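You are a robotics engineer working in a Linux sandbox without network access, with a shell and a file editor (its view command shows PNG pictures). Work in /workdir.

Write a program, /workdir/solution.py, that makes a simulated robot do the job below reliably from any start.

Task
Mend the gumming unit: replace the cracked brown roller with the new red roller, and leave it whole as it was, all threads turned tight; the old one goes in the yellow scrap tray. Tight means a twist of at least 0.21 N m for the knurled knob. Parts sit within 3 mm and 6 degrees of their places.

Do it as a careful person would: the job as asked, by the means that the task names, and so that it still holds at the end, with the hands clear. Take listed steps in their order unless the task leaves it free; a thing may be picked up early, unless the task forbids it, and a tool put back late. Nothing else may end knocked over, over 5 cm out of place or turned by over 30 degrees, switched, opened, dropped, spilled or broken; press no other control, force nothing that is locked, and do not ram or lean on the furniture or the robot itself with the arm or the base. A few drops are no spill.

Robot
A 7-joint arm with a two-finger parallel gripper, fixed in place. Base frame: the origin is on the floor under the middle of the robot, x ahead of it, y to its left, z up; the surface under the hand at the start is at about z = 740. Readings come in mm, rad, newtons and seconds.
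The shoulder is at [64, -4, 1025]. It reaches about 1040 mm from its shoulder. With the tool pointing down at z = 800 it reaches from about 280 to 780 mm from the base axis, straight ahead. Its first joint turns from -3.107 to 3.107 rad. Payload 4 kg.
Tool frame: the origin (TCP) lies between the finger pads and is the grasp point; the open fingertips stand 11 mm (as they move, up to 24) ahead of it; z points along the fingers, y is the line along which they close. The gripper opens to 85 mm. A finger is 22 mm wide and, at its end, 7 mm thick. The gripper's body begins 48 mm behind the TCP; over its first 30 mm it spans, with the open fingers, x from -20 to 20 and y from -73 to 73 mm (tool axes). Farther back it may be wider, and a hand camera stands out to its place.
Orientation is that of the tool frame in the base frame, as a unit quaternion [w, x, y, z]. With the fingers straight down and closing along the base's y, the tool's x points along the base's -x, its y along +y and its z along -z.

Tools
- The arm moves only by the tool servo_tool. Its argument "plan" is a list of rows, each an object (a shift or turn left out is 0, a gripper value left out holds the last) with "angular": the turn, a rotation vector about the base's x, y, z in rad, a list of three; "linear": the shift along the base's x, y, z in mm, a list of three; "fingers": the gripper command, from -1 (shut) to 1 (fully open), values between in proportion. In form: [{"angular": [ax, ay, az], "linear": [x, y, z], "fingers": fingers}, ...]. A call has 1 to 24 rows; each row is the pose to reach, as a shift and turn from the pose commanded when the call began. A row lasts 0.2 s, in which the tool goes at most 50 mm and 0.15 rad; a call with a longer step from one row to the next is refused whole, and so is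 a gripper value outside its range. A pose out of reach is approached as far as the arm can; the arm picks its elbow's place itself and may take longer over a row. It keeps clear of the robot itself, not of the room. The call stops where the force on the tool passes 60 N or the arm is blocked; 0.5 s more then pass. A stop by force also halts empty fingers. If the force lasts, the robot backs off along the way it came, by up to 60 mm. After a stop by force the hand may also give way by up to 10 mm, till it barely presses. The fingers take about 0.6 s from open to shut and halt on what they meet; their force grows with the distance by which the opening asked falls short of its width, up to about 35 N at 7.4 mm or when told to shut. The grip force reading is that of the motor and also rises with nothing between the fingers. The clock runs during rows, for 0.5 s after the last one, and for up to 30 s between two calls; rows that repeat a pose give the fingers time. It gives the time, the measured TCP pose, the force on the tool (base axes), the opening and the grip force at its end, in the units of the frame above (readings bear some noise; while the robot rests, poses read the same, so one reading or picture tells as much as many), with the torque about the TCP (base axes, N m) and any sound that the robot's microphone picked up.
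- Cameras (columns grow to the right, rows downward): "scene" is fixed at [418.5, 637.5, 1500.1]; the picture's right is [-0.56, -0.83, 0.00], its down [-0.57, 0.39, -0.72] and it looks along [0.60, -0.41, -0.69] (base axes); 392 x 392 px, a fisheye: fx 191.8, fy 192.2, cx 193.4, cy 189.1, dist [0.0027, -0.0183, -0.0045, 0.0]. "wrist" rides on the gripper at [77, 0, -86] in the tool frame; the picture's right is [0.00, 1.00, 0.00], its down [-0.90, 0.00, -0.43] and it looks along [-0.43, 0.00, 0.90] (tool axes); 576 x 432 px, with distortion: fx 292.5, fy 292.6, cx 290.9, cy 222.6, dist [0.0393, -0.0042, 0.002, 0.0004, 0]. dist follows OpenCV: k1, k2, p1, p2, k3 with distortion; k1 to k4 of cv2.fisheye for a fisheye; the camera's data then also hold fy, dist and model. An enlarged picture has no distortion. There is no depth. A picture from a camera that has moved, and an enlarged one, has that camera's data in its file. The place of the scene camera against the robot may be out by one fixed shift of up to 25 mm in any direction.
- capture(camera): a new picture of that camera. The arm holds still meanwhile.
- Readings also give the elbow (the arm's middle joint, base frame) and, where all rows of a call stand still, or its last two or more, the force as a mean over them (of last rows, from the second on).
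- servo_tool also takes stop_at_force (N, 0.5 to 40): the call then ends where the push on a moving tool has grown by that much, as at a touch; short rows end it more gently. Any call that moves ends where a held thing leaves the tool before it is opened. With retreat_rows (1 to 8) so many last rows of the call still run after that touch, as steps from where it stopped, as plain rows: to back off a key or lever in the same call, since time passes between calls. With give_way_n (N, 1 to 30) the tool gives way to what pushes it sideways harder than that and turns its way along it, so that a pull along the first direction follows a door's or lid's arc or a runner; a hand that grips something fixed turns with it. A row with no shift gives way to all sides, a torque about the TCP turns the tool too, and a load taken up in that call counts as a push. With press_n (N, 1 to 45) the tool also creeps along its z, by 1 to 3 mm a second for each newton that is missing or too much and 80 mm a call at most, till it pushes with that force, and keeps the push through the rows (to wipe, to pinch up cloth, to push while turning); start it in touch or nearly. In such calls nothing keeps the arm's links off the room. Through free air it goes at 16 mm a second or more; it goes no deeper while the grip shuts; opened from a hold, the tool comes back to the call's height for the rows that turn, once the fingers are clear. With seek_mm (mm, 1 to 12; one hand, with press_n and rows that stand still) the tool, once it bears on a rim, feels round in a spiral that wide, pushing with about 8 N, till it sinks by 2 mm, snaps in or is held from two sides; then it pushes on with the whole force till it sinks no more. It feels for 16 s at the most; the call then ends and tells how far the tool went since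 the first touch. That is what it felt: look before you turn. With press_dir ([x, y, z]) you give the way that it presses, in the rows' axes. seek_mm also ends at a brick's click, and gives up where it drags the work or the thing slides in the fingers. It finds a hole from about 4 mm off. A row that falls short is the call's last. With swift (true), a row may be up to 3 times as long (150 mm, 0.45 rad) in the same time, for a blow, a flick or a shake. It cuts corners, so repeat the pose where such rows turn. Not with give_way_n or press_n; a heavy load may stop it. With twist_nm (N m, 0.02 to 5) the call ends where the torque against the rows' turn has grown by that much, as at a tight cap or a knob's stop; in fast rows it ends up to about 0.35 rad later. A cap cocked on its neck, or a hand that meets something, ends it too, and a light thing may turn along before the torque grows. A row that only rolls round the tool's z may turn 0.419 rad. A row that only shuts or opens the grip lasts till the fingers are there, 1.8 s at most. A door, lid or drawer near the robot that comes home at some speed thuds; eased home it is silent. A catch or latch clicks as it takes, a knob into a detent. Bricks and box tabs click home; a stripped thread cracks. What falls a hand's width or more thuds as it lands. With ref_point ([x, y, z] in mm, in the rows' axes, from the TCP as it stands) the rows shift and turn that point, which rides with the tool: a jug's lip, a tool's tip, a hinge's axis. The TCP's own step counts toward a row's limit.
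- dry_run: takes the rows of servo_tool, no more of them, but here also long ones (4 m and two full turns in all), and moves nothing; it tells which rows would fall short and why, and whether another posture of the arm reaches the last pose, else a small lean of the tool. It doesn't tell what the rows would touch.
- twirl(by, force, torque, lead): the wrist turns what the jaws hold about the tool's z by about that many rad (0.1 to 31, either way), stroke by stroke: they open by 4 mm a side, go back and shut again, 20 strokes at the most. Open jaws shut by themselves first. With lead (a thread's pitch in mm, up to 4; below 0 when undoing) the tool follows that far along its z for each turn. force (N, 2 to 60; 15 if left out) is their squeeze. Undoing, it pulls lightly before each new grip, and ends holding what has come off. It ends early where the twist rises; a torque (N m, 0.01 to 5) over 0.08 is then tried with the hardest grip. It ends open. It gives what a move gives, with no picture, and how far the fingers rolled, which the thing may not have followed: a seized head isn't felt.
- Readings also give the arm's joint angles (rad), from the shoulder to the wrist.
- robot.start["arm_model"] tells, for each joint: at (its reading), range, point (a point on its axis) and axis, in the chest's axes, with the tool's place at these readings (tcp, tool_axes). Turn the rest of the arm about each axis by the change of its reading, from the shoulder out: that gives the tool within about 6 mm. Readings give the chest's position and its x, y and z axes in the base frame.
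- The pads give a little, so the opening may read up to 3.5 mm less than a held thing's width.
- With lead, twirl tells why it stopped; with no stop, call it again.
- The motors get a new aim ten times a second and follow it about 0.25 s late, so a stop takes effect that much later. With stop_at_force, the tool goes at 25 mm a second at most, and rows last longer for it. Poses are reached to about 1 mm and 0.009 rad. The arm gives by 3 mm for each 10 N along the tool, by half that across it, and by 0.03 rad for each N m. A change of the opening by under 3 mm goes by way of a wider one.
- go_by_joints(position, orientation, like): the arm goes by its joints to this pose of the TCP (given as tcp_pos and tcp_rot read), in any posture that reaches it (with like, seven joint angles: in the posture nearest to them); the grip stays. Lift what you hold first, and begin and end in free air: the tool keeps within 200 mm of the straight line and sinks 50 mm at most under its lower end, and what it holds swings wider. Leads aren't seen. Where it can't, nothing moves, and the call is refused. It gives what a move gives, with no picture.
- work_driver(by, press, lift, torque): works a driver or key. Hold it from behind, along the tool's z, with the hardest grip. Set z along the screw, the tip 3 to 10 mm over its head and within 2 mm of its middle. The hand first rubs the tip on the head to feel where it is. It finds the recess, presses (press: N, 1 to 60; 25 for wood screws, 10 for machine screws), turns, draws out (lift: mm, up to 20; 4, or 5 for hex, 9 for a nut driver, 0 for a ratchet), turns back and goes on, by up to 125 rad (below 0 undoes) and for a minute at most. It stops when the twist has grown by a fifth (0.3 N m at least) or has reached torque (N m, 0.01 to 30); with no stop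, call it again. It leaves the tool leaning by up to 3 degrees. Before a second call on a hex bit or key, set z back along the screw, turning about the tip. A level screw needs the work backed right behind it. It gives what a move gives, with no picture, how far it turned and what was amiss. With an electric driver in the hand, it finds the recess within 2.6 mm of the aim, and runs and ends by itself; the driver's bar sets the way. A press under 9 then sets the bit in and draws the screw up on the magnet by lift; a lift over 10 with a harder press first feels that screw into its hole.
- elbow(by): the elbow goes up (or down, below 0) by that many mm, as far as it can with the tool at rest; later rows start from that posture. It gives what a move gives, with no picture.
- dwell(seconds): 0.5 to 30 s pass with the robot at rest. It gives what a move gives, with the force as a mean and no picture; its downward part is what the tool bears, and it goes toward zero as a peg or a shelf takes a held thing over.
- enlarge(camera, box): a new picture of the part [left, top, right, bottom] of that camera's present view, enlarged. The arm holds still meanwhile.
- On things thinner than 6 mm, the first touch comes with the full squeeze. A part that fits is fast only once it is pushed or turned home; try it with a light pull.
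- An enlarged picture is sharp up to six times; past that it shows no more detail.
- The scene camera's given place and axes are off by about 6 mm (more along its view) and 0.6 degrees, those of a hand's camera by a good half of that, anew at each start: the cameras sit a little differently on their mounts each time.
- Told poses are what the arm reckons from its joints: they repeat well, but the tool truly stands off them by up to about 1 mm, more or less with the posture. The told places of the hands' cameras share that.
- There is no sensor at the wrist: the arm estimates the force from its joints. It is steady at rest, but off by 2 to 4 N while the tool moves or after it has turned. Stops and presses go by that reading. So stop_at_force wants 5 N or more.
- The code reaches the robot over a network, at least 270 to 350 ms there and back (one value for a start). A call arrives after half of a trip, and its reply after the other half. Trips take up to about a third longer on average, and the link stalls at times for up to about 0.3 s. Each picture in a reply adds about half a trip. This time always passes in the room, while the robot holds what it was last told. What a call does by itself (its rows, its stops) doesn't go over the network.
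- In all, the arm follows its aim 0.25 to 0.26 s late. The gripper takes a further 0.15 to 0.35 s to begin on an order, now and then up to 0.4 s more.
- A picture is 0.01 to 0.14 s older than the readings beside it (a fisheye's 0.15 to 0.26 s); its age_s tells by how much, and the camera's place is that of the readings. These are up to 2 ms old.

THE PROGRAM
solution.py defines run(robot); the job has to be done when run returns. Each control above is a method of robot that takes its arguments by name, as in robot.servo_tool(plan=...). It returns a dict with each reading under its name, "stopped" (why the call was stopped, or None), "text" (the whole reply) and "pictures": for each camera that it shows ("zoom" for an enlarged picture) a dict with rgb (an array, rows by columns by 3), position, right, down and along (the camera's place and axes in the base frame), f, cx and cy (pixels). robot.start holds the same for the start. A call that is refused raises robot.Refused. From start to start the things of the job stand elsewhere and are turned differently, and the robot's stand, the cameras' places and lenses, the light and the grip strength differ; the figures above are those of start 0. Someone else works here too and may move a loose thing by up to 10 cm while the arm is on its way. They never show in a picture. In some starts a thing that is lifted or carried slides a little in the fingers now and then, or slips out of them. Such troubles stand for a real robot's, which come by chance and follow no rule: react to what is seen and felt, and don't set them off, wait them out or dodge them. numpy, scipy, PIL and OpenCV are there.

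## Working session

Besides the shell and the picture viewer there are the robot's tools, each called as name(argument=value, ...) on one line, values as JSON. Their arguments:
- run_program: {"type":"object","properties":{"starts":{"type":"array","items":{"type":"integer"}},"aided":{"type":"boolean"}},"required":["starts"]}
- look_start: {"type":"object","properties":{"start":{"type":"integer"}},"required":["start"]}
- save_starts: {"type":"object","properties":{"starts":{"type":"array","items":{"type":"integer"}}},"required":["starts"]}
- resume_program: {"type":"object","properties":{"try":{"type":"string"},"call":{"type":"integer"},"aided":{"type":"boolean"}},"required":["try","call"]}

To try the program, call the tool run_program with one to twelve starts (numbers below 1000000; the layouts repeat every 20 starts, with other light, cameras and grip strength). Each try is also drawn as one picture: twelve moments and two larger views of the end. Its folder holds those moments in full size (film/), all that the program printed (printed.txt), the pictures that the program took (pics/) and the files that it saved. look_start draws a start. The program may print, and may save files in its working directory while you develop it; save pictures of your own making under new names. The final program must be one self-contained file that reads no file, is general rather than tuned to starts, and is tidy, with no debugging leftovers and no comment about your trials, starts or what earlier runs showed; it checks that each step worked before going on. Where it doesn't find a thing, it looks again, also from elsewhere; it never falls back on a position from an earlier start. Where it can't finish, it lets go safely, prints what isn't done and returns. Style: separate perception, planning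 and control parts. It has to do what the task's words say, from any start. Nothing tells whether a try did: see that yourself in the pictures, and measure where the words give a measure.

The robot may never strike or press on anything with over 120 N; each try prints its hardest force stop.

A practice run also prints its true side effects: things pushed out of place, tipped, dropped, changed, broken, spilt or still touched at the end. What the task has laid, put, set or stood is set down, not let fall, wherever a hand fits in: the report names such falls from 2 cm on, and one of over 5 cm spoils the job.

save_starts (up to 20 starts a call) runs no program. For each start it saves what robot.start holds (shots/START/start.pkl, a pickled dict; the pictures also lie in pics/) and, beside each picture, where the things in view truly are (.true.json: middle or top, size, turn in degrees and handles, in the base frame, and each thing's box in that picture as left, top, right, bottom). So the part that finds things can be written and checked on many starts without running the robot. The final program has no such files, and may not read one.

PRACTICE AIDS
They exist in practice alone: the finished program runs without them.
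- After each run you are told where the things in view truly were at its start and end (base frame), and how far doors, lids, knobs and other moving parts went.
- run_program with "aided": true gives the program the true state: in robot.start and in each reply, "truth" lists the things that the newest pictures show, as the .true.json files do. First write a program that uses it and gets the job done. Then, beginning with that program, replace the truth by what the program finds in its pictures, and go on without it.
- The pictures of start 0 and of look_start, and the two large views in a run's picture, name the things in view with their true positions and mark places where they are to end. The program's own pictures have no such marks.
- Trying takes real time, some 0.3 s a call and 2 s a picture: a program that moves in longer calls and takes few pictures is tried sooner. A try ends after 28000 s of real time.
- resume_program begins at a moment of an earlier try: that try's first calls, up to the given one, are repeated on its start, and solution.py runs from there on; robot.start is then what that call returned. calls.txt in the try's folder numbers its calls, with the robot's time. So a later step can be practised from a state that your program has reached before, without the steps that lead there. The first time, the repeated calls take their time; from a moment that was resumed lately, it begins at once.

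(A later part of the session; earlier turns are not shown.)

```bash
cd /workdir; wc -l src/*; cut -c1-230 runs/018_start4/log.txt | head -120
```

```text
  306 src/p1_geometry.py
  298 src/p2_perception.py
  131 src/p3_planning.py
  251 src/p4_control.py
  319 src/p5_job.py
 1305 total
   0.0 ATTEMPT find the unit, the red roller and the tray
   0.9   > servo 1 [ 0.   0.  42.9] [0. 0. 0.]  -> [460.3, 2.6, 1160.8] F [0.9, -0.2, -1.1] Mz 0.0 w 85.2 j3/7 1.677 -2.539 
   9.2   > go_by 0 [] []  -> [529.7, 3.1, 1159.6] F [-2.2, -5.3, 0.9] Mz 0.17 w 85.2 j3/7 -0.099 -0.005 
   9.2 SEARCH frame
  10.6   > servo 3 [0.3 0.1 0.4] [ 0. -0. -0.]  -> [529.7, 2.9, 1159.7] F [-2.6, -5.2, 0.7] Mz 0.18 w 85.2 j3/7 -0.099 -0.005 
  10.6   fit v0 FRAME sup 0.83 at [581.73 -91.63 748.58] yaw -0.001 d [-0.06  6.65  8.58] r[ 0.  0. -1.] 
  10.6   fit v0 FRAME sup 0.73 at [581.84 -91.72 747.7 ] yaw 3.140 d [-0.05 -6.56  7.7 ] r[ 0.  0. -2.] 
  10.6 CALIBRATE
  16.8   > servo 17 [  51.9  -75.6 -122.9] [ 0.31  0.31 -1.56]  -> [582.6, -72.2, 1037.0] F [-2.8, -3.1, 1.9] Mz 0.03 w 85.2 j3/7 0.063 -1.417 
  21.4   > servo 16 [ -67.5 -124.1 -124.3] [-0.24 -0.23  1.56]  -> [515.3, -196.1, 913.3] F [-3.2, -4.3, 2.0] Mz 0.18 w 85.2 j3/7 -0.372 0.415 
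  23.9   > servo 6 [ 44.1 104.8 104.4] [-0.   0.3  0. ]  -> [558.6, -91.5, 1017.3] F [-3.1, -4.9, 1.2] Mz 0.01 w 85.2 j3/7 -0.332 0.049 
  26.6   > servo 6 [-19.1 105.  -88.1] [0. 0. 0.]  -> [539.8, 13.6, 929.7] F [-4.4, -3.9, 1.6] Mz -0.05 w 85.2 j3/7 -0.33 -0.192 
  31.2   > servo 16 [  41.9 -184.8   92.6] [ 0.23 -0.24  1.56]  -> [581.1, -170.9, 1021.8] F [-3.1, -4.2, 1.2] Mz -0.12 w 85.2 j3/7 -0.799 1.724 
  31.2   fit v1 FRAME sup 0.88 at [580.19 -90.35 740.75] yaw 0.002 d [-1.54  1.27  0.75] r[0. 0. 3.] mount [-0.67 -1.12  7.25] r[-4. -2. -3.]
  31.2   fit v1 FRAME sup 0.88 at [580.19 -90.36 740.75] yaw 0.002 d [ 0. -0. -0.] r[0. 0. 0.] mount [-0.02 -0.01  0.01] r[-0.  0. -0.]
  31.2 SEARCH red roller
  39.9   > servo 14 [-86.6  80.7 133.7] [-0.    0.   -1.57]  -> [494.8, -90.6, 1155.8] F [-2.8, -6.0, 1.3] Mz 0.11 w 85.2 j3/7 -0.569 0.197 
  39.9   fit v6 ROLLER sup 0.80 at [ 644.18 -346.31  764.72] yaw 2.715 d [ 7.03 -0.54  1.97] r[ 0.  0. -4.] 
  39.9 SEARCH scrap tray
  42.0   > servo 3 [-0.  0. -0.] [ 0.  0. -0.]  -> [494.9, -90.8, 1155.7] F [-2.6, -5.3, 1.3] Mz 0.17 w 85.2 j3/7 -0.567 0.202 
  42.0   fit v7 TRAY sup 0.70 at [638.91 248.34 741.9 ] yaw 0.003 d [-2.55  0.65 -2.85] r[0. 0. 3.] 
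  42.0 SURVEY
  44.3   > servo 3 [-0.   0.1 -0. ] [-0.  0. -0.]  -> [494.9, -90.8, 1155.7] F [-2.8, -5.4, 1.2] Mz 0.17 w 85.2 j3/7 -0.567 0.202 
  44.3   fit v8 FRAME sup 0.73 at [580.46 -90.2  740.91] yaw 0.003 d [0.27 0.16 0.16] r[0. 0. 1.] 
  44.3 ATTEMPT take off the left knob
  44.3 SURVEY
  47.3   > servo 3 [-0.   0.1 -0. ] [-0.  0. -0.]  -> [495.0, -90.6, 1155.9] F [-3.9, -5.4, 0.4] Mz 0.2 w 85.2 j3/7 -0.569 0.185 
  47.3   fit v9 FRAME sup 0.76 at [580.23 -90.03 741.19] yaw 0.002 d [0.04 0.33 0.44] r[0. 0. 0.] 
  47.3 TAKE left knob
  51.1   > servo 9 [  58.1  105.1 -243.5] [0.  0.3 0. ]  -> [552.9, 14.5, 911.8] F [-4.1, -4.8, 1.3] Mz 0.01 w 42.3 j3/7 -0.515 -0.304 
  51.1   fit v10 FRAME sup 0.89 at [580.2  -90.6  740.59] yaw 0.003 d [ 0.01 -0.24 -0.16] r[0. 0. 1.] 
  51.1   fit v10 KNOB sup 0.84 at [552.83  14.32 840.52] yaw 0.003 d [-0.08 -0.01 -0.07] r[0. 0. 0.] 
  53.0   > servo 1 [-0.1 -0.2  0. ] [0. 0. 0.]  -> [552.8, 14.5, 911.9] F [-4.0, -4.4, 1.1] Mz -0.03 w 42.3 j3/7 -0.515 -0.302 
  55.7   > servo 9 [  0.    0.  -44.1] [ 0. -0. -0.] {'stop_at_force': 7} -> [552.9, 15.1, 867.8] F [0.7, 0.7, 0.9] Mz 0.09 w 42.3 j3/7 -0.508 -0.346 
  57.8   > servo 2 [0. 0. 0.] [0. 0. 0.]  -> [553.1, 15.4, 868.3] F [1.0, 2.9, 0.6] Mz 0.09 w 28.1 j3/7 -0.51 -0.344 
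  57.8 UNSCREW left knob
  62.8   > servo 10 [0. 0. 0.] [-0.   -0.   -2.01]  -> [552.9, 14.4, 868.6] F [2.3, 1.7, 0.4] Mz 0.05 w 27.5 j3/7 0.991 -1.424 
  67.3   > servo 12 [0. 0. 0.] [0.  0.  4.7]  -> [552.6, 15.9, 869.2] F [2.1, 7.6, 0.5] Mz 0.1 w 27.5 j3/7 -1.236 1.909 
  74.0   > servo 16 [0.  0.  0.7] [-0.   -0.   -4.26]  -> [553.3, 14.3, 869.2] F [1.4, 0.9, 1.0] Mz 0.03 w 28.1 j3/7 1.18 -0.873 
  78.4   > servo 12 [0. 0. 0.] [0.  0.  4.7]  -> [552.2, 15.5, 869.6] F [1.5, 8.1, 0.0] Mz 0.04 w 28.1 j3/7 -1.309 2.309 
  84.8   > servo 17 [0.  0.  0.7] [-0.   -0.   -4.66]  -> [553.4, 13.9, 869.9] F [2.5, -0.7, 0.6] Mz 0.05 w 26.9 j3/7 1.281 -0.782 
  89.2   > servo 12 [0. 0. 0.] [0.  0.  4.7]  -> [551.8, 15.4, 870.3] F [1.6, 5.3, -0.5] Mz 0.08 w 26.9 j3/7 -1.318 2.347 
  96.1   > servo 17 [0.  0.  0.7] [-0.  -0.  -4.7]  -> [553.0, 14.6, 870.4] F [2.1, 0.6, 1.1] Mz -0.07 w 28.1 j3/7 1.253 -0.798 
 100.5   > servo 12 [0. 0. 0.] [0.  0.  4.7]  -> [552.2, 15.3, 871.0] F [1.6, 6.5, 1.2] Mz -0.03 w 28.1 j3/7 -1.269 2.374 
 107.0   > servo 17 [0.  0.  0.7] [-0.   -0.   -4.72]  -> [553.2, 14.0, 870.9] F [0.9, -2.1, 1.4] Mz 0.02 w 26.9 j3/7 1.255 -0.819 
 111.5   > servo 12 [0. 0. 0.] [0.  0.  4.7]  -> [551.7, 15.3, 871.5] F [0.4, 5.7, 0.6] Mz -0.02 w 26.9 j3/7 -1.243 2.368 
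 118.9   > servo 17 [0.  0.  0.7] [-0.   -0.   -4.72]  -> [553.2, 14.2, 871.6] F [1.7, -0.4, -0.2] Mz 0.05 w 28.1 j3/7 1.196 -0.866 
 123.4   > servo 12 [0. 0. 0.] [0.  0.  4.7]  -> [551.9, 15.5, 872.1] F [-1.0, 6.2, 0.0] Mz 0.0 w 28.1 j3/7 -1.243 2.351 
 130.5   > servo 17 [0.  0.  0.7] [-0.  -0.  -4.7]  -> [553.0, 14.8, 872.6] F [1.9, 1.1, 0.4] Mz 0.04 w 26.9 j3/7 1.19 -0.873 
 135.0   > servo 12 [0. 0. 0.] [0.  0.  4.7]  -> [552.2, 15.2, 873.1] F [1.9, 6.6, -0.3] Mz -0.07 w 26.9 j3/7 -1.276 2.337 
 141.8   > servo 17 [0.  0.  0.7] [-0.   -0.   -4.69]  -> [553.1, 14.5, 873.1] F [1.3, 0.4, 0.6] Mz 0.02 w 28.1 j3/7 1.244 -0.836 
 146.3   > servo 12 [0. 0. 0.] [0.  0.  4.7]  -> [552.1, 15.2, 873.6] F [0.8, 6.4, 0.0] Mz -0.02 w 28.1 j3/7 -1.283 2.344 
 153.0   > servo 17 [0.  0.  0.7] [-0.   -0.   -4.69]  -> [553.1, 14.3, 873.7] F [1.8, 1.0, 0.4] Mz -0.16 w 26.9 j3/7 1.206 -0.845 
 157.5   > servo 12 [0. 0. 0.] [0.  0.  4.7]  -> [552.7, 15.1, 874.3] F [-0.1, 8.0, -0.6] Mz 0.16 w 26.9 j3/7 -1.365 2.314 
 159.0   > servo 3 [0.  0.  4.1] [0. 0. 0.] {'stop_at_force': 6} -> [553.1, 13.8, 878.6] F [-2.6, 1.6, 1.4] Mz -0.03 w 26.9 j3/7 -1.367 2.314 
 160.8   > servo 5 [ 0.   0.  17.1] [0. 0. 0.] {'stop_at_force': 12} -> [553.1, 14.0, 895.1] F [3.7, -1.2, -0.2] Mz -0.09 w 26.9 j3/7 -1.377 2.328 
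 161.9   > servo 1 [0.  0.  9.8] [0. 0. 0.]  -> [552.7, 14.0, 904.8] F [1.9, -1.7, -0.6] Mz 0.01 w 26.9 j3/7 -1.386 2.339 
 161.9 ALIGN left knob
 166.8   > servo 20 [-107.  100.    0.] [ 0.   -0.   -2.74]  -> [445.6, 114.5, 905.1] F [-2.3, -5.0, 0.8] Mz -0.18 w 26.9 j3/7 -0.794 -0.311 
 168.6   > servo 5 [-16.1  15.    0. ] [-0.    0.   -0.41]  -> [429.9, 129.8, 905.0] F [-1.2, -4.9, 1.1] Mz -0.12 w 26.9 j3/7 -0.7 -0.702 
 168.6   fit v11 KNOB sup 0.87 at [428.67 128.72 878.05] yaw 0.001 d [-0.33  0.13  0.88] r[-0. -1. -0.] 
 168.6 GRIP [ 0.35 -0.13 26.62] r[3142.    0.   -1.] aim-pose [ 0.1 -0.3 -0. ] r[ 0. -1. -0.]
 168.6 LOWER
 170.2   > servo 1 [ 0.3 -0.3  0. ] [-0.  0. -0.]  -> [430.2, 128.6, 905.0] F [-0.7, -4.0, 0.6] Mz -0.11 w 26.9 j3/7 -0.7 -0.698 
 172.7   > servo 8 [   0.     0.  -125.6] [-0. -0.  0.]  -> [429.9, 129.1, 779.2] F [-2.4, -4.0, 0.8] Mz -0.1 w 26.9 j3/7 -0.499 -0.894 
 175.4   > servo 12 [  0.1   0.  -18.9] [ 0. -0. -0.] {'stop_at_force': 5} -> [430.4, 128.7, 767.4] F [-0.6, -1.4, 1.2] Mz 0.02 w 26.9 j3/7 -0.473 -0.908 ["stopped in row 9: the force on the tool changed by as much as was asked; t
 175.4 GAP 0.04
 177.0   > servo 2 [0. 0. 0.] [0. 0. 0.]  -> [430.4, 128.7, 767.4] F [-0.5, -1.7, 0.8] Mz 0.01 w 41.7 j3/7 -0.473 -0.908 
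 178.3   > servo 2 [ 0.  0. 20.] [0. 0. 0.]  -> [430.0, 129.0, 787.2] F [-0.3, -1.7, 0.4] Mz 0.13 w 41.7 j3/7 -0.511 -0.876 
 179.9   > servo 4 [  0.    0.  117.6] [0. 0. 0.]  -> [429.9, 129.1, 905.5] F [1.0, -1.3, 0.0] Mz -0.04 w 41.7 j3/7 -0.675 -0.684 
 181.3   > servo 3 [0. 0. 0.] [0. 0. 0.]  -> [429.7, 129.1, 904.8] F [1.4, -1.3, 0.3] Mz -0.08 w 41.7 j3/7 -0.675 -0.684 
 181.3   fit v12 KNOB sup 0.85 at [428.95 127.91 740.69] yaw 0.002 d [-1.07 -0.91 -0.06] r[0. 0. 0.] 
 181.3 ATTEMPT take off the right knob
 181.3 SURVEY
 184.8   > servo 10 [  64.8 -220.   250.6] [ 0.  -0.3  0. ]  -> [494.6, -91.4, 1155.3] F [1.3, -1.1, 0.4] Mz 0.09 w 84.8 j3/7 -0.639 0.182 
 184.8   fit v13 FRAME sup 0.74 at [580.42 -90.32 740.87] yaw 0.003 d [0.22 0.28 0.28] r[0. 0. 0.] 
 184.8 TAKE right knob
 188.7   > servo 10 [  58.8 -104.6 -243.4] [ 0.12  0.28 -0.78]  -> [553.5, -195.1, 912.5] F [0.5, -1.7, 0.7] Mz -0.12 w 42.3 j3/7 -0.41 -0.623 
 188.7   fit v14 FRAME sup 0.82 at [579.7  -90.16 740.63] yaw 0.001 d [-0.5   0.44  0.04] r[ 0.  0. -2.] 
 188.7   fit v14 KNOB sup 0.71 at [ 552.74 -195.29  840.64] yaw 0.001 d [-0.1  -0.1   0.01] r[0. 0. 0.] 
 190.9   > servo 1 [-0.8  0.2  0. ] [ 0. -0. -0.]  -> [553.3, -195.0, 912.3] F [0.1, -1.6, 0.2] Mz -0.08 w 42.3 j3/7 -0.41 -0.623 
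 193.6   > servo 9 [  0.    0.  -44.1] [-0.  0.  0.] {'stop_at_force': 7} -> [553.0, -195.4, 868.2] F [0.3, 0.9, 0.3] Mz 0.19 w 42.3 j3/7 -0.386 -0.637 
 195.2   > servo 2 [0. 0. 0.] [0. 0. 0.]  -> [553.5, -195.0, 868.3] F [2.0, 2.9, 1.5] Mz 0.25 w 27.5 j3/7 -0.387 -0.637 
 195.2 UNSCREW right knob
 199.6   > servo 10 [0. 0. 0.] [-0.   -0.   -1.71]  -> [553.1, -195.0, 868.3] F [2.9, 3.8, 0.0] Mz 0.02 w 28.1 j3/7 0.874 -1.606 
 204.3   > servo 12 [0. 0. 0.] [0.  0.  4.7]  -> [553.4, -194.6, 868.8] F [2.5, 6.1, 1.3] Mz 0.13 w 28.1 j3/7 -1.094 1.955 
 210.7   > servo 16 [0.  0.  0.7] [-0.   -0.   -4.31]  -> [553.0, -195.3, 868.7] F [1.9, 1.3, 0.9] Mz 0.32 w 27.5 j3/7 1.229 -1.03 
 215.1   > servo 12 [0. 0. 0.] [0.  0.  4.7]  -> [552.7, -194.3, 869.1] F [2.5, 7.4, -1.1] Mz 0.24 w 27.5 j3/7 -1.244 2.265 
 222.6   > servo 17 [0.  0.  0.7] [-0.   -0.   -4.62]  -> [553.1, -195.1, 869.2] F [0.8, 2.2, 0.9] Mz 0.05 w 27.5 j3/7 1.089 -1.011 
 227.1   > servo 12 [0. 0. 0.] [0.  0.  4.7]  -> [553.0, -194.5, 869.9] F [3.1, 6.4, -1.0] Mz 0.06 w 27.5 j3/7 -1.152 2.395 
 234.5   > servo 17 [0.  0.  0.7] [-0.   -0.   -4.75]  -> [553.0, -195.3, 869.9] F [2.9, 1.5, 0.4] Mz 0.13 w 27.5 j3/7 1.216 -0.991 
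 239.0   > servo 12 [0. 0. 0.] [0.  0.  4.7]  -> [552.5, -194.4, 870.5] F [2.5, 6.7, -1.4] Mz 0.08 w 27.5 j3/7 -1.286 2.288 
 246.0   > servo 17 [0.  0.  0.7] [-0.   -0.   -4.64]  -> [553.2, -195.4, 870.8] F [3.4, 2.8, -0.1] Mz 0.23 w 27.5 j3/7 1.117 -0.99 
 250.6   > servo 12 [0. 0. 0.] [0.  0.  4.7]  -> [552.6, -194.5, 871.5] F [3.1, 7.7, -2.3] Mz 0.21 w 27.5 j3/7 -1.244 2.37 
 257.3   > servo 17 [0.  0.  0.7] [-0.   -0.   -4.72]  -> [553.0, -195.0, 871.5] F [3.0, 2.1, -1.0] Mz 0.15 w 27.2 j3/7 1.236 -0.946 
 261.8   > servo 12 [0. 0. 0.] [0.  0.  4.7]  -> [553.0, -194.7, 871.9] F [4.1, 6.8, -0.6] Mz 0.14 w 26.9 j3/7 -1.215 2.368 
 268.4   > servo 17 [0.  0.  0.7] [-0.   -0.   -4.72]  -> [553.0, -195.3, 872.7] F [2.4, 3.3, -0.1] Mz 0.18 w 28.1 j3/7 1.18 -0.993 
 272.9   > servo 12 [0. 0. 0.] [0.  0.  4.7]  -> [552.9, -194.4, 873.2] F [2.0, 6.6, 0.7] Mz 0.1 w 27.5 j3/7 -1.211 2.349 
 279.6   > servo 17 [0.  0.  0.7] [-0.  -0.  -4.7]  -> [552.7, -195.3, 873.2] F [2.6, 2.5, -0.4] Mz 0.09 w 27.2 j3/7 1.185 -0.984 
 284.1   > servo 12 [0. 0. 0.] [0.  0.  4.7]  -> [552.5, -194.5, 873.9] F [1.8, 6.8, 0.3] Mz 0.08 w 26.9 j3/7 -1.215 2.353 
 290.8   > servo 17 [0.  0.  0.7] [-0.  -0.  -4.7]  -> [553.1, -195.0, 873.7] F [1.7, 2.7, -0.2] Mz 0.12 w 28.1 j3/7 1.178 -1.0 
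 295.2   > servo 12 [0. 0. 0.] [0.  0.  4.7]  -> [552.9, -195.0, 874.4] F [1.9, 5.7, 0.2] Mz 0.0 w 28.1 j3/7 -1.215 2.353 
 296.8   > servo 3 [0. 0. 4.] [0. 0. 0.] {'stop_at_force': 6} -> [552.8, -195.7, 878.1] F [-0.4, 0.2, -1.3] Mz 0.07 w 28.1 j3/7 -1.215 2.351 
 298.6   > servo 5 [ 0.  0. 17.] [0. 0. 0.] {'stop_at_force': 12} -> [552.6, -195.7, 894.9] F [0.4, 0.5, -0.4] Mz 0.16 w 28.1 j3/7 -1.225 2.367 
 299.7   > servo 1 [0.  0.  9.9] [0. 0. 0.]  -> [553.2, -195.1, 904.6] F [1.2, 0.6, -0.3] Mz 0.18 w 28.1 j3/7 -1.232 2.375 
 299.7 ALIGN right knob
 304.7   > servo 21 [-121.9 -115.7    0. ] [-0.   -0.   -2.66]  -> [430.8, -311.3, 904.6] F [-1.9, -3.0, 1.3] Mz 0.01 w 28.1 j3/7 -0.677 0.323 
 304.7   fit v15 KNOB sup 0.86 at [ 429.5  -311.98  877.67] yaw 0.004 d [-0.08  0.09  0.89] r[ 0. 11. -0.] 
 304.7 GRIP [-0.22 -0.09 26.61] r[3142.    0.   17.] aim-pose [-0.01  0.19  0.27] r[ 0. -1. -1.]
 304.7 LOWER
 306.3   > servo 1 [-0.2  0.   0. ] [ 0.   -0.01 -0.  ]  -> [430.9, -311.1, 904.4] F [-2.2, -1.5, 1.5] Mz -0.02 w 28.1 j3/7 -0.682 0.328 
 308.8   > servo 8 [   0.     0.  -125.7] [ 0.  0. -0.]  -> [430.6, -311.1, 778.7] F [-3.6, -2.7, 1.4] Mz -0.09 w 28.1 j3/7 -0.553 0.211 
 311.7   > servo 12 [  0.   -0.  -18.8] [ 0.  0. -0.] {'stop_at_force': 5} -> [430.4, -310.7, 767.4] F [2.6, -0.3, 0.0] Mz 0.13 w 28.1 j3/7 -0.538 0.202 ["stopped in row 10: the force on the tool changed by as much as was asked; t
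 311.7 GAP 0.20
 313.3   > servo 2 [0. 0. 0.] [0. 0. 0.]  -> [430.4, -310.9, 767.4] F [2.7, -0.4, -0.3] Mz 0.14 w 42.3 j3/7 -0.536 0.202 
 314.6   > servo 2 [ 0.  0. 20.] [0. 0. 0.]  -> [430.4, -311.2, 787.5] F [0.8, -0.5, -0.8] Mz 0.04 w 42.3 j3/7 -0.559 0.225 
 316.4   > servo 4 [  0.    0.  117.6] [0. 0. 0.]  -> [431.0, -310.8, 905.7] F [0.3, -0.2, 0.4] Mz 0.04 w 42.3 j3/7 -0.681 0.328 
 317.8   > servo 3 [0. 0. 0.] [0. 0. 0.]  -> [430.7, -310.4, 904.9] F [1.0, 0.0, 0.1] Mz 0.06 w 42.3 j3/7 -0.679 0.328 
 317.8   fit v16 KNOB sup 0.89 at [ 429.83 -311.8   740.76] yaw 0.004 d [-0.82 -1.13  0.17] r[0. 0. 0.] 
 317.8 ATTEMPT take off the left keeper
```

```bash
cd /workdir; cut -c1-200 runs/018_start4/log.txt | sed -n '120,260p' | grep -v "servo 1 \|servo 2 "
```

```text
 317.8 ATTEMPT take off the left keeper
 317.8 SURVEY
 321.2   > servo 10 [ 63.7 220.6 250.6] [ 0.   -0.29 -0.  ]  -> [494.3, -90.5, 1155.8] F [1.4, -0.5, -2.4] Mz 0.19 w 85.2 j3/7 -0.908 0.113 
 321.2   fit v17 FRAME sup 0.71 at [580.21 -89.95 741.16] yaw 0.003 d [0.51 0.2  0.53] r[0. 0. 2.] 
 321.2 TAKE left keeper
 324.9   > servo 9 [  85.3  105.2 -250.6] [-0.   0.3  0. ]  -> [579.6, 14.5, 904.7] F [-0.4, 0.9, -0.4] Mz 0.12 w 29.6 j3/7 -0.714 -0.419 
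 324.9   fit v18 FRAME sup 0.82 at [580.22 -90.56 740.8 ] yaw 0.003 d [ 0.52 -0.4   0.17] r[0. 0. 2.] 
 324.9   fit v18 KEEPER sup 0.93 at [579.79  14.41 827.09] yaw 0.003 d [-0.09 -0.04  0.29] r[0. 0. 0.] 
 329.9   > servo 10 [  0.    0.  -45.8] [0. 0. 0.] {'stop_at_force': 7} -> [579.5, 14.2, 859.0] F [0.9, 0.2, 1.1] Mz 0.05 w 29.6 j3/7 -0.672 -0.44 
 334.0   > servo 8 [ 0.   0.  30.7] [0. 0. 0.] {'stop_at_force': 12} -> [580.4, 14.4, 890.8] F [1.0, -0.3, -2.3] Mz -0.11 w 15.6 j3/7 -0.689 -0.412 
 335.0 ALIGN left keeper
 337.0   > servo 6 [-150.3   55.2    0. ] [ 0.  0. -0.]  -> [429.3, 69.5, 905.0] F [0.7, -1.4, -1.0] Mz 0.0 w 15.6 j3/7 -0.805 -0.599 
 337.0   fit v19 KEEPER sup 0.86 at [429.47  68.68 872.18] yaw 0.005 d [ 0.88  0.15 -0.57] r[-0. 13. -1.] 
 337.0 GRIP [-1.31 -0.15 32.56] r[3142.    1.   21.] aim-pose [-0.13  0.1  -0.  ] r[ 1.  1. -3.]
 337.0 LOWER
 340.8   > servo 7 [   0.     0.  -119.8] [ 0.  0. -0.]  -> [428.5, 69.7, 785.3] F [0.5, -1.6, -0.8] Mz 0.08 w 15.6 j3/7 -0.571 -0.846 
 343.5   > servo 12 [ -0.1  -0.1 -19. ] [ 0. -0. -0.] {'stop_at_force': 5} -> [428.1, 69.1, 774.4] F [-0.6, 0.6, 1.5] Mz 0.1 w 15.6 j3/7 -0.541 -0.866 ["stopped in row 9: the force on the tool changed
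 343.5 GAP 1.21
 348.1   > servo 4 [  0.    0.  110.6] [0. 0. 0.]  -> [428.0, 69.6, 905.1] F [-1.2, -0.3, -1.5] Mz -0.13 w 30.4 j3/7 -0.806 -0.611 
 349.5   > servo 3 [0. 0. 0.] [0. 0. 0.]  -> [428.0, 70.1, 904.6] F [-1.7, 0.4, -0.4] Mz -0.04 w 30.4 j3/7 -0.805 -0.613 
 349.5   fit v20 KEEPER sup 0.99 at [428.46  68.25 740.71] yaw 0.008 d [-0.91 -0.88  0.08] r[0. 0. 1.] 
 349.5 ATTEMPT take off the right keeper
 349.5 SURVEY
 352.9   > servo 9 [  66.7 -160.6  250.9] [ 0.   -0.29  0.  ]  -> [494.9, -91.6, 1155.9] F [0.1, 0.9, -0.4] Mz -0.21 w 84.8 j3/7 -0.904 0.12 
 352.9   fit v21 FRAME sup 0.71 at [580.16 -90.17 741.35] yaw 0.003 d [-0.05  0.39  0.55] r[ 0.  0. -1.] 
 352.9 TAKE right keeper
 356.5   > servo 9 [  85.7 -104.5 -250.8] [-0.   0.3  0. ]  -> [581.2, -195.2, 905.1] F [-0.7, 0.3, -0.7] Mz 0.04 w 29.9 j3/7 -0.665 0.014 
 356.5   fit v22 FRAME sup 0.87 at [580.25 -90.27 740.71] yaw 0.002 d [ 0.03  0.28 -0.09] r[ 0.  0. -1.] 
 356.5   fit v22 KEEPER sup 0.93 at [ 580.38 -195.26  826.77] yaw 0.002 d [-0.07  0.02  0.06] r[0. 0. 0.] 
 361.4   > servo 10 [  0.    0.  -46.3] [-0. -0. -0.] {'stop_at_force': 7} -> [580.4, -195.1, 858.7] F [-0.7, -2.2, 0.3] Mz -0.13 w 29.9 j3/7 -0.63 -0.01 
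 365.4   > servo 8 [ 0.   0.  30.9] [0. 0. 0.] {'stop_at_force': 12} -> [580.2, -195.2, 890.0] F [1.1, 1.0, -0.7] Mz -0.01 w 15.6 j3/7 -0.642 0.014 
 366.4 ALIGN right keeper
 368.5   > servo 6 [-149.6  -55.8    0. ] [-0. -0.  0.]  -> [430.8, -250.6, 904.9] F [0.2, 2.2, -1.0] Mz -0.19 w 15.6 j3/7 -0.735 0.185 
 368.5   fit v23 KEEPER sup 0.85 at [ 429.92 -251.47  872.96] yaw 0.002 d [0.55 0.16 0.41] r[0. 9. 1.] 
 368.5 GRIP [-0.84 -0.16 31.59] r[3142.   -1.   15.] aim-pose [ 0.04 -0.3   0.07] r[-1.  1.  1.]
 368.5 LOWER
 372.4   > servo 7 [   0.     0.  -120.6] [0. 0. 0.]  -> [429.4, -250.9, 784.7] F [0.8, 0.4, 0.0] Mz -0.14 w 15.6 j3/7 -0.586 0.049 
 375.3   > servo 12 [  0.2  -0.1 -19.1] [0. 0. 0.] {'stop_at_force': 5} -> [430.2, -251.5, 772.5] F [-0.4, 1.3, 0.8] Mz 0.05 w 15.6 j3/7 -0.565 0.037 ["stopped in row 10: the force on the tool changed
 375.3 GAP 0.12
 379.8   > servo 4 [  0.    0.  112.5] [0. 0. 0.]  -> [429.6, -251.2, 904.4] F [-0.5, 0.8, -1.2] Mz 0.04 w 30.4 j3/7 -0.737 0.192 
 381.2   > servo 3 [0. 0. 0.] [0. 0. 0.]  -> [429.9, -250.8, 904.7] F [-0.2, 1.2, -0.4] Mz 0.05 w 30.4 j3/7 -0.737 0.192 
 381.2   fit v24 KEEPER sup 0.97 at [ 429.95 -252.36  740.81] yaw 0.002 d [-1.12 -1.02  0.01] r[ 0.  0. -1.] 
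 381.2 ATTEMPT take off the blue roller
 381.2 SURVEY
 384.5   > servo 9 [ 65.  160.6 250.7] [ 0.   -0.29 -0.  ]  -> [494.7, -90.8, 1155.6] F [-0.3, 0.2, -1.2] Mz -0.05 w 84.8 j3/7 -0.951 0.098 
 384.5   fit v25 FRAME sup 0.81 at [580.19 -90.11 740.68] yaw 0.004 d [-0.06  0.16 -0.02] r[0. 0. 2.] 
 384.5 TAKE blue roller
 389.3   > servo 14 [  85.5   -4.3 -250.6] [ 0.   -0.   -1.57]  -> [580.3, -95.1, 904.3] F [2.0, 1.8, -1.6] Mz 0.11 w 54.1 j3/7 -0.332 -1.899 
 389.3   fit v26 FRAME sup 0.90 at [579.8  -90.09 740.46] yaw 0.002 d [-0.45  0.18 -0.25] r[0. 0. 0.] 
 389.3   fit v26 ROLLER sup 0.84 at [579.76 -90.   814.03] yaw 1.573 d [ 0.09  0.03 -0.43] r[0. 0. 0.] 
 392.7   > servo 3 [  0.    0.  -35.1] [-0. -0. -0.]  -> [579.9, -94.8, 870.1] F [0.8, 1.9, -0.9] Mz 0.01 w 54.1 j3/7 -0.332 -1.95 
 392.7   fit v27 FRAME sup 0.89 at [579.97 -90.29 740.73] yaw 0.002 d [ 0.17 -0.19  0.27] r[0. 0. 0.] 
 392.7   fit v27 ROLLER sup 0.84 at [579.91 -90.37 813.89] yaw 1.573 d [-0.17  0.03 -0.41] r[0. 0. 0.] 
 397.5   > servo 9 [  0.   0. -45.] [ 0. -0. -0.] {'stop_at_force': 7} -> [580.1, -95.3, 824.5] F [0.6, 0.7, -0.6] Mz 0.0 w 54.1 j3/7 -0.29 -1.998 
 402.2   > servo 9 [ 0.   0.  32.8] [0. 0. 0.] {'stop_at_force': 12} -> [579.9, -95.4, 857.2] F [-1.0, -1.4, -4.8] Mz 0.02 w 36.0 j3/7 -0.302 -1.953 
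 403.5 ALIGN blue roller
 405.5   > servo 6 [-149.7   -0.2    0. ] [ 0.  0. -0.]  -> [430.7, -95.7, 905.1] F [0.1, -1.9, -4.3] Mz 0.05 w 36.0 j3/7 -0.363 -1.99 
 405.5   fit v28 ROLLER sup 0.86 at [429.74 -89.97 894.37] yaw 1.574 d [ 0.41 -0.24  0.78] r[ 0.  0. -1.] 
 405.5 GRIP [-5.01  0.23 10.21] r[    2. -2842.     0.] aim-pose [ 0.37 -0.3   0.04] r[ 0. -1. -2.]
 405.5 LOWER
 409.3   > servo 7 [   0.     0.  -124.1] [-0.  0.  0.]  -> [430.0, -95.5, 781.0] F [0.0, -0.9, -3.6] Mz 0.04 w 36.0 j3/7 -0.185 -2.314 
 412.1   > servo 12 [  0.  -0. -19.] [-0. -0. -0.] {'stop_at_force': 5} -> [431.0, -96.0, 768.9] F [-0.6, -1.5, -4.3] Mz -0.06 w 36.0 j3/7 -0.154 -2.346 ["stopped in row 10: the force on the tool chan
 412.1 GAP -0.02
 416.9   > servo 4 [  0.    0.  116.1] [0. 0. 0.]  -> [429.2, -95.4, 905.3] F [-1.3, -1.5, -0.8] Mz 0.06 w 54.4 j3/7 -0.358 -1.988 
 418.3   > servo 3 [0. 0. 0.] [0. 0. 0.]  -> [429.5, -95.5, 904.4] F [-0.9, -1.4, -1.2] Mz 0.0 w 54.4 j3/7 -0.356 -1.988 
 418.3   fit v29 ROLLER sup 0.86 at [430.12 -90.75 757.98] yaw 1.573 d [ 0.24  1.07 -0.73] r[ 0.  0. -1.] 
 418.3 ATTEMPT put the brown roller in the scrap tray
 418.3 TAKE brown roller
 423.7   > servo 20 [130.5   8.6   0.2] [ 0.   -0.    2.73]  -> [560.8, -86.9, 905.4] F [-2.0, -0.6, -0.6] Mz -0.06 w 54.4 j3/7 -1.278 0.841 
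 425.6   > servo 5 [19.6  1.3  0. ] [0.   0.   0.41]  -> [579.8, -85.3, 904.7] F [-0.6, -0.4, 0.1] Mz -0.03 w 54.4 j3/7 -1.316 1.251 
 425.6   fit v30 FRAME sup 0.88 at [580.24 -90.23 740.57] yaw 0.002 d [ 0.27  0.05 -0.16] r[ 0.  0. -0.] 
 425.6   fit v30 ROLLER sup 0.90 at [580.17 -90.26 777.9 ] yaw 1.573 d [-0.02  0.06 -0.67] r[0. 0. 0.] 
 425.6 SEARCH brown roller
 430.4   > servo 15 [-49.3   3.9 130.2] [-0.   -0.   -1.74]  -> [530.8, -81.5, 1036.0] F [-2.4, -2.6, -1.4] Mz 0.12 w 85.2 j3/7 -1.023 -0.391 
 430.4   fit v31 ROLLER sup 0.87 at [580.88 -96.27 757.35] yaw 1.572 d [-5.3  -0.74 -5.4 ] r[0. 0. 1.] 
 430.4 PULL_FREE brown roller
 430.4 TROUBLE in pull_free there is no room for the hand
 430.4 TROUBLE in take there is no room for the hand
 430.4 RECOVER
 432.5 TAKE brown roller
 432.5 PULL_FREE brown roller
 432.5 TROUBLE in pull_free there is no room for the hand
 432.5 TROUBLE in take there is no room for the hand
 432.5 RECOVER
 433.8 TAKE brown roller
 433.8 PULL_FREE brown roller
 433.8 TROUBLE in pull_free there is no room for the hand
 433.8 TROUBLE in take there is no room for the hand
 433.8 RECOVER
 435.2 TAKE brown roller
 435.2 PULL_FREE brown roller
 435.2 TROUBLE in pull_free there is no room for the hand
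 435.2 TROUBLE in take there is no room for the hand
 435.2 RECOVER
 436.6 TAKE brown roller
 436.6 PULL_FREE brown roller
 436.6 TROUBLE in pull_free there is no room for the hand
 436.6 TROUBLE in take there is no room for the hand
 436.6 RECOVER
```

```bash
cd /workdir && ls && cat build.sh && wc -l src/* dev/tail.py && cat src/p1_geometry.py
```

```text
__pycache__
build.sh
dev
pics
runs
shots
solution.py
src
start0
tab.py
#!/bin/sh
cd /workdir; cat src/p[0-5]*.py > solution.py
[ "$1" = dev ] && cat dev/tail.py >> solution.py
python3 -m py_compile solution.py && wc -l solution.py
  306 src/p1_geometry.py
  298 src/p2_perception.py
  131 src/p3_planning.py
  251 src/p4_control.py
  319 src/p5_job.py
   50 dev/tail.py
 1355 total
from dataclasses import dataclass
from functools import partial

import cv2
import numpy as np
from scipy import ndimage
from scipy.spatial.transform import Rotation

# ======================================================================================
# Geometry: poses, solids and the shapes of the parts (mm, rad)
# ======================================================================================

UP = np.array([0.0, 0.0, 1.0])


def turn(vector):
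    return Rotation.from_rotvec(vector).as_matrix()


def turn_vector(matrix):
    return Rotation.from_matrix(matrix).as_rotvec()


def wrap(angle):
    return (angle + np.pi) % (2 * np.pi) - np.pi


class Pose:
    """A rigid placement: p is the origin, the columns of R are the axes."""

    def __init__(self, p=(0, 0, 0), R=None):
        self.p = np.array(p, float)
        self.R = np.eye(3) if R is None else np.array(R, float)

    @classmethod
    def level(cls, p, yaw=0.0):
        return cls(p, turn(UP * yaw))

    def __matmul__(self, other):
        return Pose(self(other.p), self.R @ other.R)

    def __call__(self, points):
        return np.asarray(points, float) @ self.R.T + self.p

    def local(self, points):
        return (np.asarray(points, float) - self.p) @ self.R

    def inverse(self):
        return Pose(-self.p @ self.R, self.R.T)

    def shifted(self, shift):
        return Pose(self.p + shift, self.R)

    def raised(self, height):
        return self.shifted(UP * height)

    def at_height(self, z):
        return self.raised(z - self.p[2])

    def nudged(self, step):
        """Shifted and turned along its own axes by (x, y, z, about x, about y, about z)."""
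        return self @ Pose(step[:3], turn(step[3:]))

    def turned(self, yaw):
        return Pose(self.p, turn(UP * yaw) @ self.R)

    @property
    def yaw(self):
        return np.arctan2(-self.R[0, 1], self.R[1, 1])


class Box:
    """A block along the axes of its part."""

    def __init__(self, corner, opposite):
        self.lo, self.hi = np.minimum(corner, opposite).astype(float), np.maximum(corner, opposite).astype(float)

    def distance(self, points):
        return np.linalg.norm(np.maximum(0, np.maximum(self.lo - points, points - self.hi)), axis=1)

    def edges(self, eye, step):
        """Points along the edges, each with the direction of its edge."""
        points, directions = [], []
        corners = np.array(np.meshgrid(*zip(self.lo, self.hi))).reshape(3, -1).T
        for axis, direction in enumerate(np.eye(3)):
            length = self.hi[axis] - self.lo[axis]
            count = int(length / step)
            for corner in corners:
                if corner[axis] == self.lo[axis] and count:
                    points.append(corner + np.outer((np.arange(count) + 0.5) * length / count, direction))
                    directions.append(np.tile(direction, (count, 1)))
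        return np.vstack(points), np.vstack(directions)

    def hides(self, eye, points):
        rays = points - eye + 1e-9
        a, b = (self.lo + 0.1 - eye) / rays, (self.hi - 0.1 - eye) / rays
        return np.maximum(np.minimum(a, b).max(1), 0) < np.minimum(np.maximum(a, b).min(1), 1)


class Rod:
    """A cylinder along one axis of its part. One of no length is a ring drawn on a face."""

    def __init__(self, axis, start, end, radius, centre=(0, 0, 0)):
        self.axis = np.eye(3)[axis]
        self.across = np.delete(np.eye(3), axis, 0)
        self.start, self.end = sorted((start, end))
        self.radius, self.centre = radius, np.array(centre, float)

    def distance(self, points):
        along = (points - self.centre) @ self.axis
        out = np.linalg.norm((points - self.centre) @ self.across.T, axis=1) - self.radius
        return np.hypot(np.maximum(out, 0), np.maximum(0, np.maximum(self.start - along, along - self.end)))

    def edges(self, eye, step):
        """Points along the rims and along the two sides as seen from the eye."""
        angles = np.linspace(0, 2 * np.pi, max(12, int(2 * np.pi * self.radius / step)), endpoint=False)
        spokes = np.c_[np.cos(angles), np.sin(angles)] @ self.across
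        points = [self.centre + self.axis * at + self.radius * spokes for at in {self.start, self.end}]
        directions = [np.cross(self.axis, spokes)] * len(points)
        sight = self.across @ (eye - self.centre)
        count = int((self.end - self.start) / step)
        if count and np.hypot(*sight) > self.radius:
            along = self.start + (np.arange(count) + 0.5) * (self.end - self.start) / count
            for side in (-1, 1):
                angle = np.arctan2(sight[1], sight[0]) + side * np.arccos(self.radius / np.hypot(*sight))
                spoke = np.array([np.cos(angle), np.sin(angle)]) @ self.across
                points.append(self.centre + self.radius * spoke + np.outer(along, self.axis))
                directions.append(np.tile(self.axis, (count, 1)))
        return np.vstack(points), np.vstack(directions)

    def hides(self, eye, points):
        if self.end - self.start < 0.3:
            return np.zeros(len(points), bool)
        origin, rays = eye - self.centre, points - eye + 1e-9
        ends = (np.array([[self.start + 0.1], [self.end - 0.1]]) - origin @ self.axis) / (rays @ self.axis)
        o, r = self.across @ origin, rays @ self.across.T
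        a, b = (r * r).sum(1), r @ o
        half = np.sqrt(np.maximum(b * b - a * (o @ o - (self.radius - 0.1) ** 2), 0))
        return np.maximum(np.maximum(ends.min(0), (-b - half) / a), 0) < \
            np.minimum(np.minimum(ends.max(0), (-b + half) / a), 1)


@dataclass
class Body:
    """Solids at a pose."""
    solids: list
    pose: Pose

    def hides(self, eye, points):
        eye, points = self.pose.local(eye), self.pose.local(points)
        return np.any([solid.hides(eye, points) for solid in self.solids], axis=0)

    def distance(self, points):
        points = self.pose.local(points)
        return np.min([solid.distance(points) for solid in self.solids], axis=0)

    def edges(self, eye, step):
        found = [solid.edges(self.pose.local(eye), step) for solid in self.solids]
        return self.pose(np.vstack([f[0] for f in found])), np.vstack([f[1] for f in found]) @ self.pose.R.T

    def wire(self):
        """Points that outline the body."""
        return self.edges(self.pose.p + 1000 * UP, 4.0)[0]


def placed(bodies, pose):
    return [Body(body.solids, pose @ body.pose) for body in bodies]


SIDES = (1, -1)
BENCH_Z = 740.0

# The frame's origin is on the bench under its middle: x runs from the studs to the pins, y along the rollers.
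CHEEK_Y, CHEEK_TOP, KEEPER_TOP, STUD_X, STUD_TOP, PIN_TOP = 105.0, 86.0, 100.0, -27.0, 111.0, 96.0
FRAME = [Box((-57.2, -134.7, 0), (57.2, 134.7, 9))]
for side in SIDES:
    y = side * CHEEK_Y
    FRAME += [Box((side * 57.2, -134.7, 0), (side * 59.8, 134.7, 19.7)), Box((-11.8, y - 7, 9), (11.8, y + 7, 27)),
              Box((-40, y - 7, 9), (-11.8, y + 7, CHEEK_TOP)), Box((11.8, y - 7, 9), (40, y + 7, CHEEK_TOP))]
    for x, top in ((STUD_X, STUD_TOP), (-STUD_X, PIN_TOP)):
        FRAME += [Rod(2, CHEEK_TOP, top - 1, 3, (x, y, 0)), Rod(2, top, top, 2, (x, y, 0))]

# Keeper, knob and tray have their origin in the middle of their underside, a roller in the middle of its axis.
KEEPER = [Box((-40, -7.85, 0), (40, 7.85, 14))] + [Rod(2, 14, 14, 3.4, (side * STUD_X, 0, 0)) for side in SIDES]
KNOB = [Rod(2, 0, 6, 8), Rod(2, 7, 17, 14), Rod(2, 18, 18, 13), Rod(2, 18, 18, 4.3)]
THREAD_PITCH, THREAD_LENGTH = 1.0, 6.0
ROLLER_RADIUS = 18.0
ROLLER = [Rod(0, -89, 89, ROLLER_RADIUS), Rod(0, -90, 90, 17)] + \
    [Rod(0, side * a, side * b, r) for side in SIDES for a, b, r in ((90, 95.9, 13), (99.5, 111, 11.2))]
TRAY_FLOOR = 4.0
TRAY = [Box((-125, side * 47, 0), (125, side * 50, 30)) for side in SIDES] + \
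    [Box((side * 132, -40, 0), (side * 135, 40, 30)) for side in SIDES]

# The hand, in the tool's axes.
CAMERA_MOUNT = Pose((77, 0, -86), turn((0, -0.4445, 0)) @ turn((0, 0, np.pi / 2)))
WRIST_BACK = 309.5


def fingertip(opening):
    """How far the fingertips stand ahead of the TCP."""
    return np.sqrt(57.5 ** 2 - (opening / 2 - 5.5) ** 2) - 33


def fingers(opening):
    gap, tip = opening / 2, fingertip(opening)
    blocks = ((11, 0, 7.5, 0, 38), (13.5, 4, 15, 15, 45), (14, 4, 25, 36, 60), (14, 10, 32, 44, 70))
    return [Box((-half, side * (gap + inner), tip - near), (half, side * (gap + outer), tip - far))
            for side in SIDES for half, inner, outer, near, far in blocks]


def hand(opening):
    return fingers(opening) + [Box((-20, -72, -85), (20, 72, -48)), Rod(2, -WRIST_BACK, -78, 45),
                               Box((45, -30, -115), (95, 30, -76))]


def stance(heading, pitch=0.0, roll=0.0):
    """Tool axes with the fingers down and the camera toward heading; pitch raises the camera."""
    return turn(UP * heading) @ turn((0, -pitch, 0)) @ turn((roll + np.pi, 0, 0))


def heading_of(R):
    return np.arctan2(R[1, 0], R[0, 0])



@dataclass
class Kind:
    """What things of one shape have in common."""
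    solids: list
    rest: float = 0.0               # height of the origin over the surface that it lies on
    turns: tuple = (0, np.pi)       # turns about the vertical after which it looks the same
    doubt: tuple = ()               # how far off a pose from an earlier look may be, along and about its axes
    patch: tuple = ()               # limits of length and width of its patch of colour, seen from above
    width: float = 0.0              # between the pads
    opening: float = 0.0            # of the fingers as they pass it
    grasps: tuple = ()              # tool poses in its own axes, the best first
    entry: float = 0.0              # height of its origin in the frame at which it can first touch on the way in
    play: tuple = ()                # how far it may shift and tip in the fingers, in its own axes


def roller_grasp(along, heading, pitch):
    R = stance(heading, pitch)
    return Pose(turn(UP * heading) @ (along, 0, 0) - 11.5 * R[:, 2], R)


KNOB_TURNS = tuple(np.arange(8) * np.pi / 4)
FRAME_KIND = Kind(FRAME, doubt=(5, 5, 1, 0, 0, 0.03))
TRAY_KIND = Kind(TRAY, doubt=(8, 8, 1, 0, 0, 0.04), patch=((230, 330), (80, 140)))
KNOB_KIND = Kind(KNOB, turns=KNOB_TURNS, doubt=(5, 5, 0.7, 0, 0, 0), width=28, opening=42, entry=STUD_TOP,
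                 play=(4, 1, 3, 0, 0.06, 0), grasps=tuple(Pose((0, 0, 27.5), stance(heading)) for heading in KNOB_TURNS))
KEEPER_KIND = Kind(KEEPER, doubt=(5, 5, 0.7, 0, 0, 0.06), width=16, opening=30, entry=STUD_TOP,
                   play=(4, 1, 3, 0, 0.06, 0.01), grasps=tuple(Pose((0, 0, 32), stance(heading)) for heading in (0, np.pi)))
ROLLER_KIND = Kind(ROLLER, rest=ROLLER_RADIUS, doubt=(8, 8, 4, 0, 0, 0.04), patch=((140, 215), (22, 55)),
                   width=36, opening=54, entry=CHEEK_TOP + 14, play=(6, 1, 4, 0, 0.06, 0.01),
                   grasps=tuple(roller_grasp(8, heading, pitch) for pitch in (0.3, 0.45) for heading in (0, np.pi)))
END_GRASPS = tuple(roller_grasp(along, heading, 0.3) for along in (-40, 40, -60, 60, -78, 78) for heading in (0, np.pi))


@dataclass(eq=False)
class Thing:
    name: str
    kind: Kind
    colour: str = None
    seat: Pose = None               # where it belongs in the frame
    place: Pose = None              # where it is in the frame, while it is there
    pose: Pose = None               # where it was last known to be, while it is not
    spot: Pose = None               # the place on the bench that is kept free for it


class Scene:
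    """What is known of the things of the job."""

    def __init__(self):
        lower, upper = (Pose.level((0, 0, z), np.pi / 2) for z in (38, 74))
        self.frame, self.tray = Thing("frame", FRAME_KIND), Thing("scrap tray", TRAY_KIND, "yellow")
        self.old = Thing("brown roller", ROLLER_KIND, "brown", lower)
        self.new = Thing("red roller", ROLLER_KIND, "red", lower)
        self.upper = Thing("blue roller", ROLLER_KIND, "blue", upper)
        self.keepers, self.knobs = [], []
        for name, side in zip(("left", "right"), SIDES):
            self.keepers.append(Thing(f"{name} keeper", KEEPER_KIND, seat=Pose((0, side * CHEEK_Y, CHEEK_TOP))))
            self.knobs.append(Thing(f"{name} knob", KNOB_KIND, seat=Pose((STUD_X, side * CHEEK_Y, KEEPER_TOP))))
        self.parts = [self.old, self.new, self.upper, *self.keepers, *self.knobs]
        for part in self.parts:
            part.place = None if part is self.new else part.seat
        self.bench = BENCH_Z
        self.held, self.grip = None, None       # the part in the hand, and its pose in the tool's axes

    def pose_of(self, thing):
        return self.frame.pose @ thing.place if thing.place and self.frame.pose else thing.pose

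    def model(self, thing):
        """The thing's bodies in its own axes; the frame comes with the parts that are in it."""
        inside = [part for part in self.parts if part.place and thing is self.frame]
        return [Body(thing.kind.solids, Pose())] + [Body(part.kind.solids, part.place) for part in inside]

    def others(self, thing):
        """The bodies that stand apart from the thing and are not in the hand."""
        return [Body(other.kind.solids, self.pose_of(other)) for other in (self.frame, self.tray, *self.parts)
                if other not in (thing, self.held) and not (other.place and thing is self.frame) and self.pose_of(other)]

    def screens(self, thing, view):
        """The bodies that can hide the thing."""
        if thing is self.held:
            return []
        return self.others(thing) + ([Body(self.held.kind.solids, view.tool @ self.grip)] if self.held else [])
```

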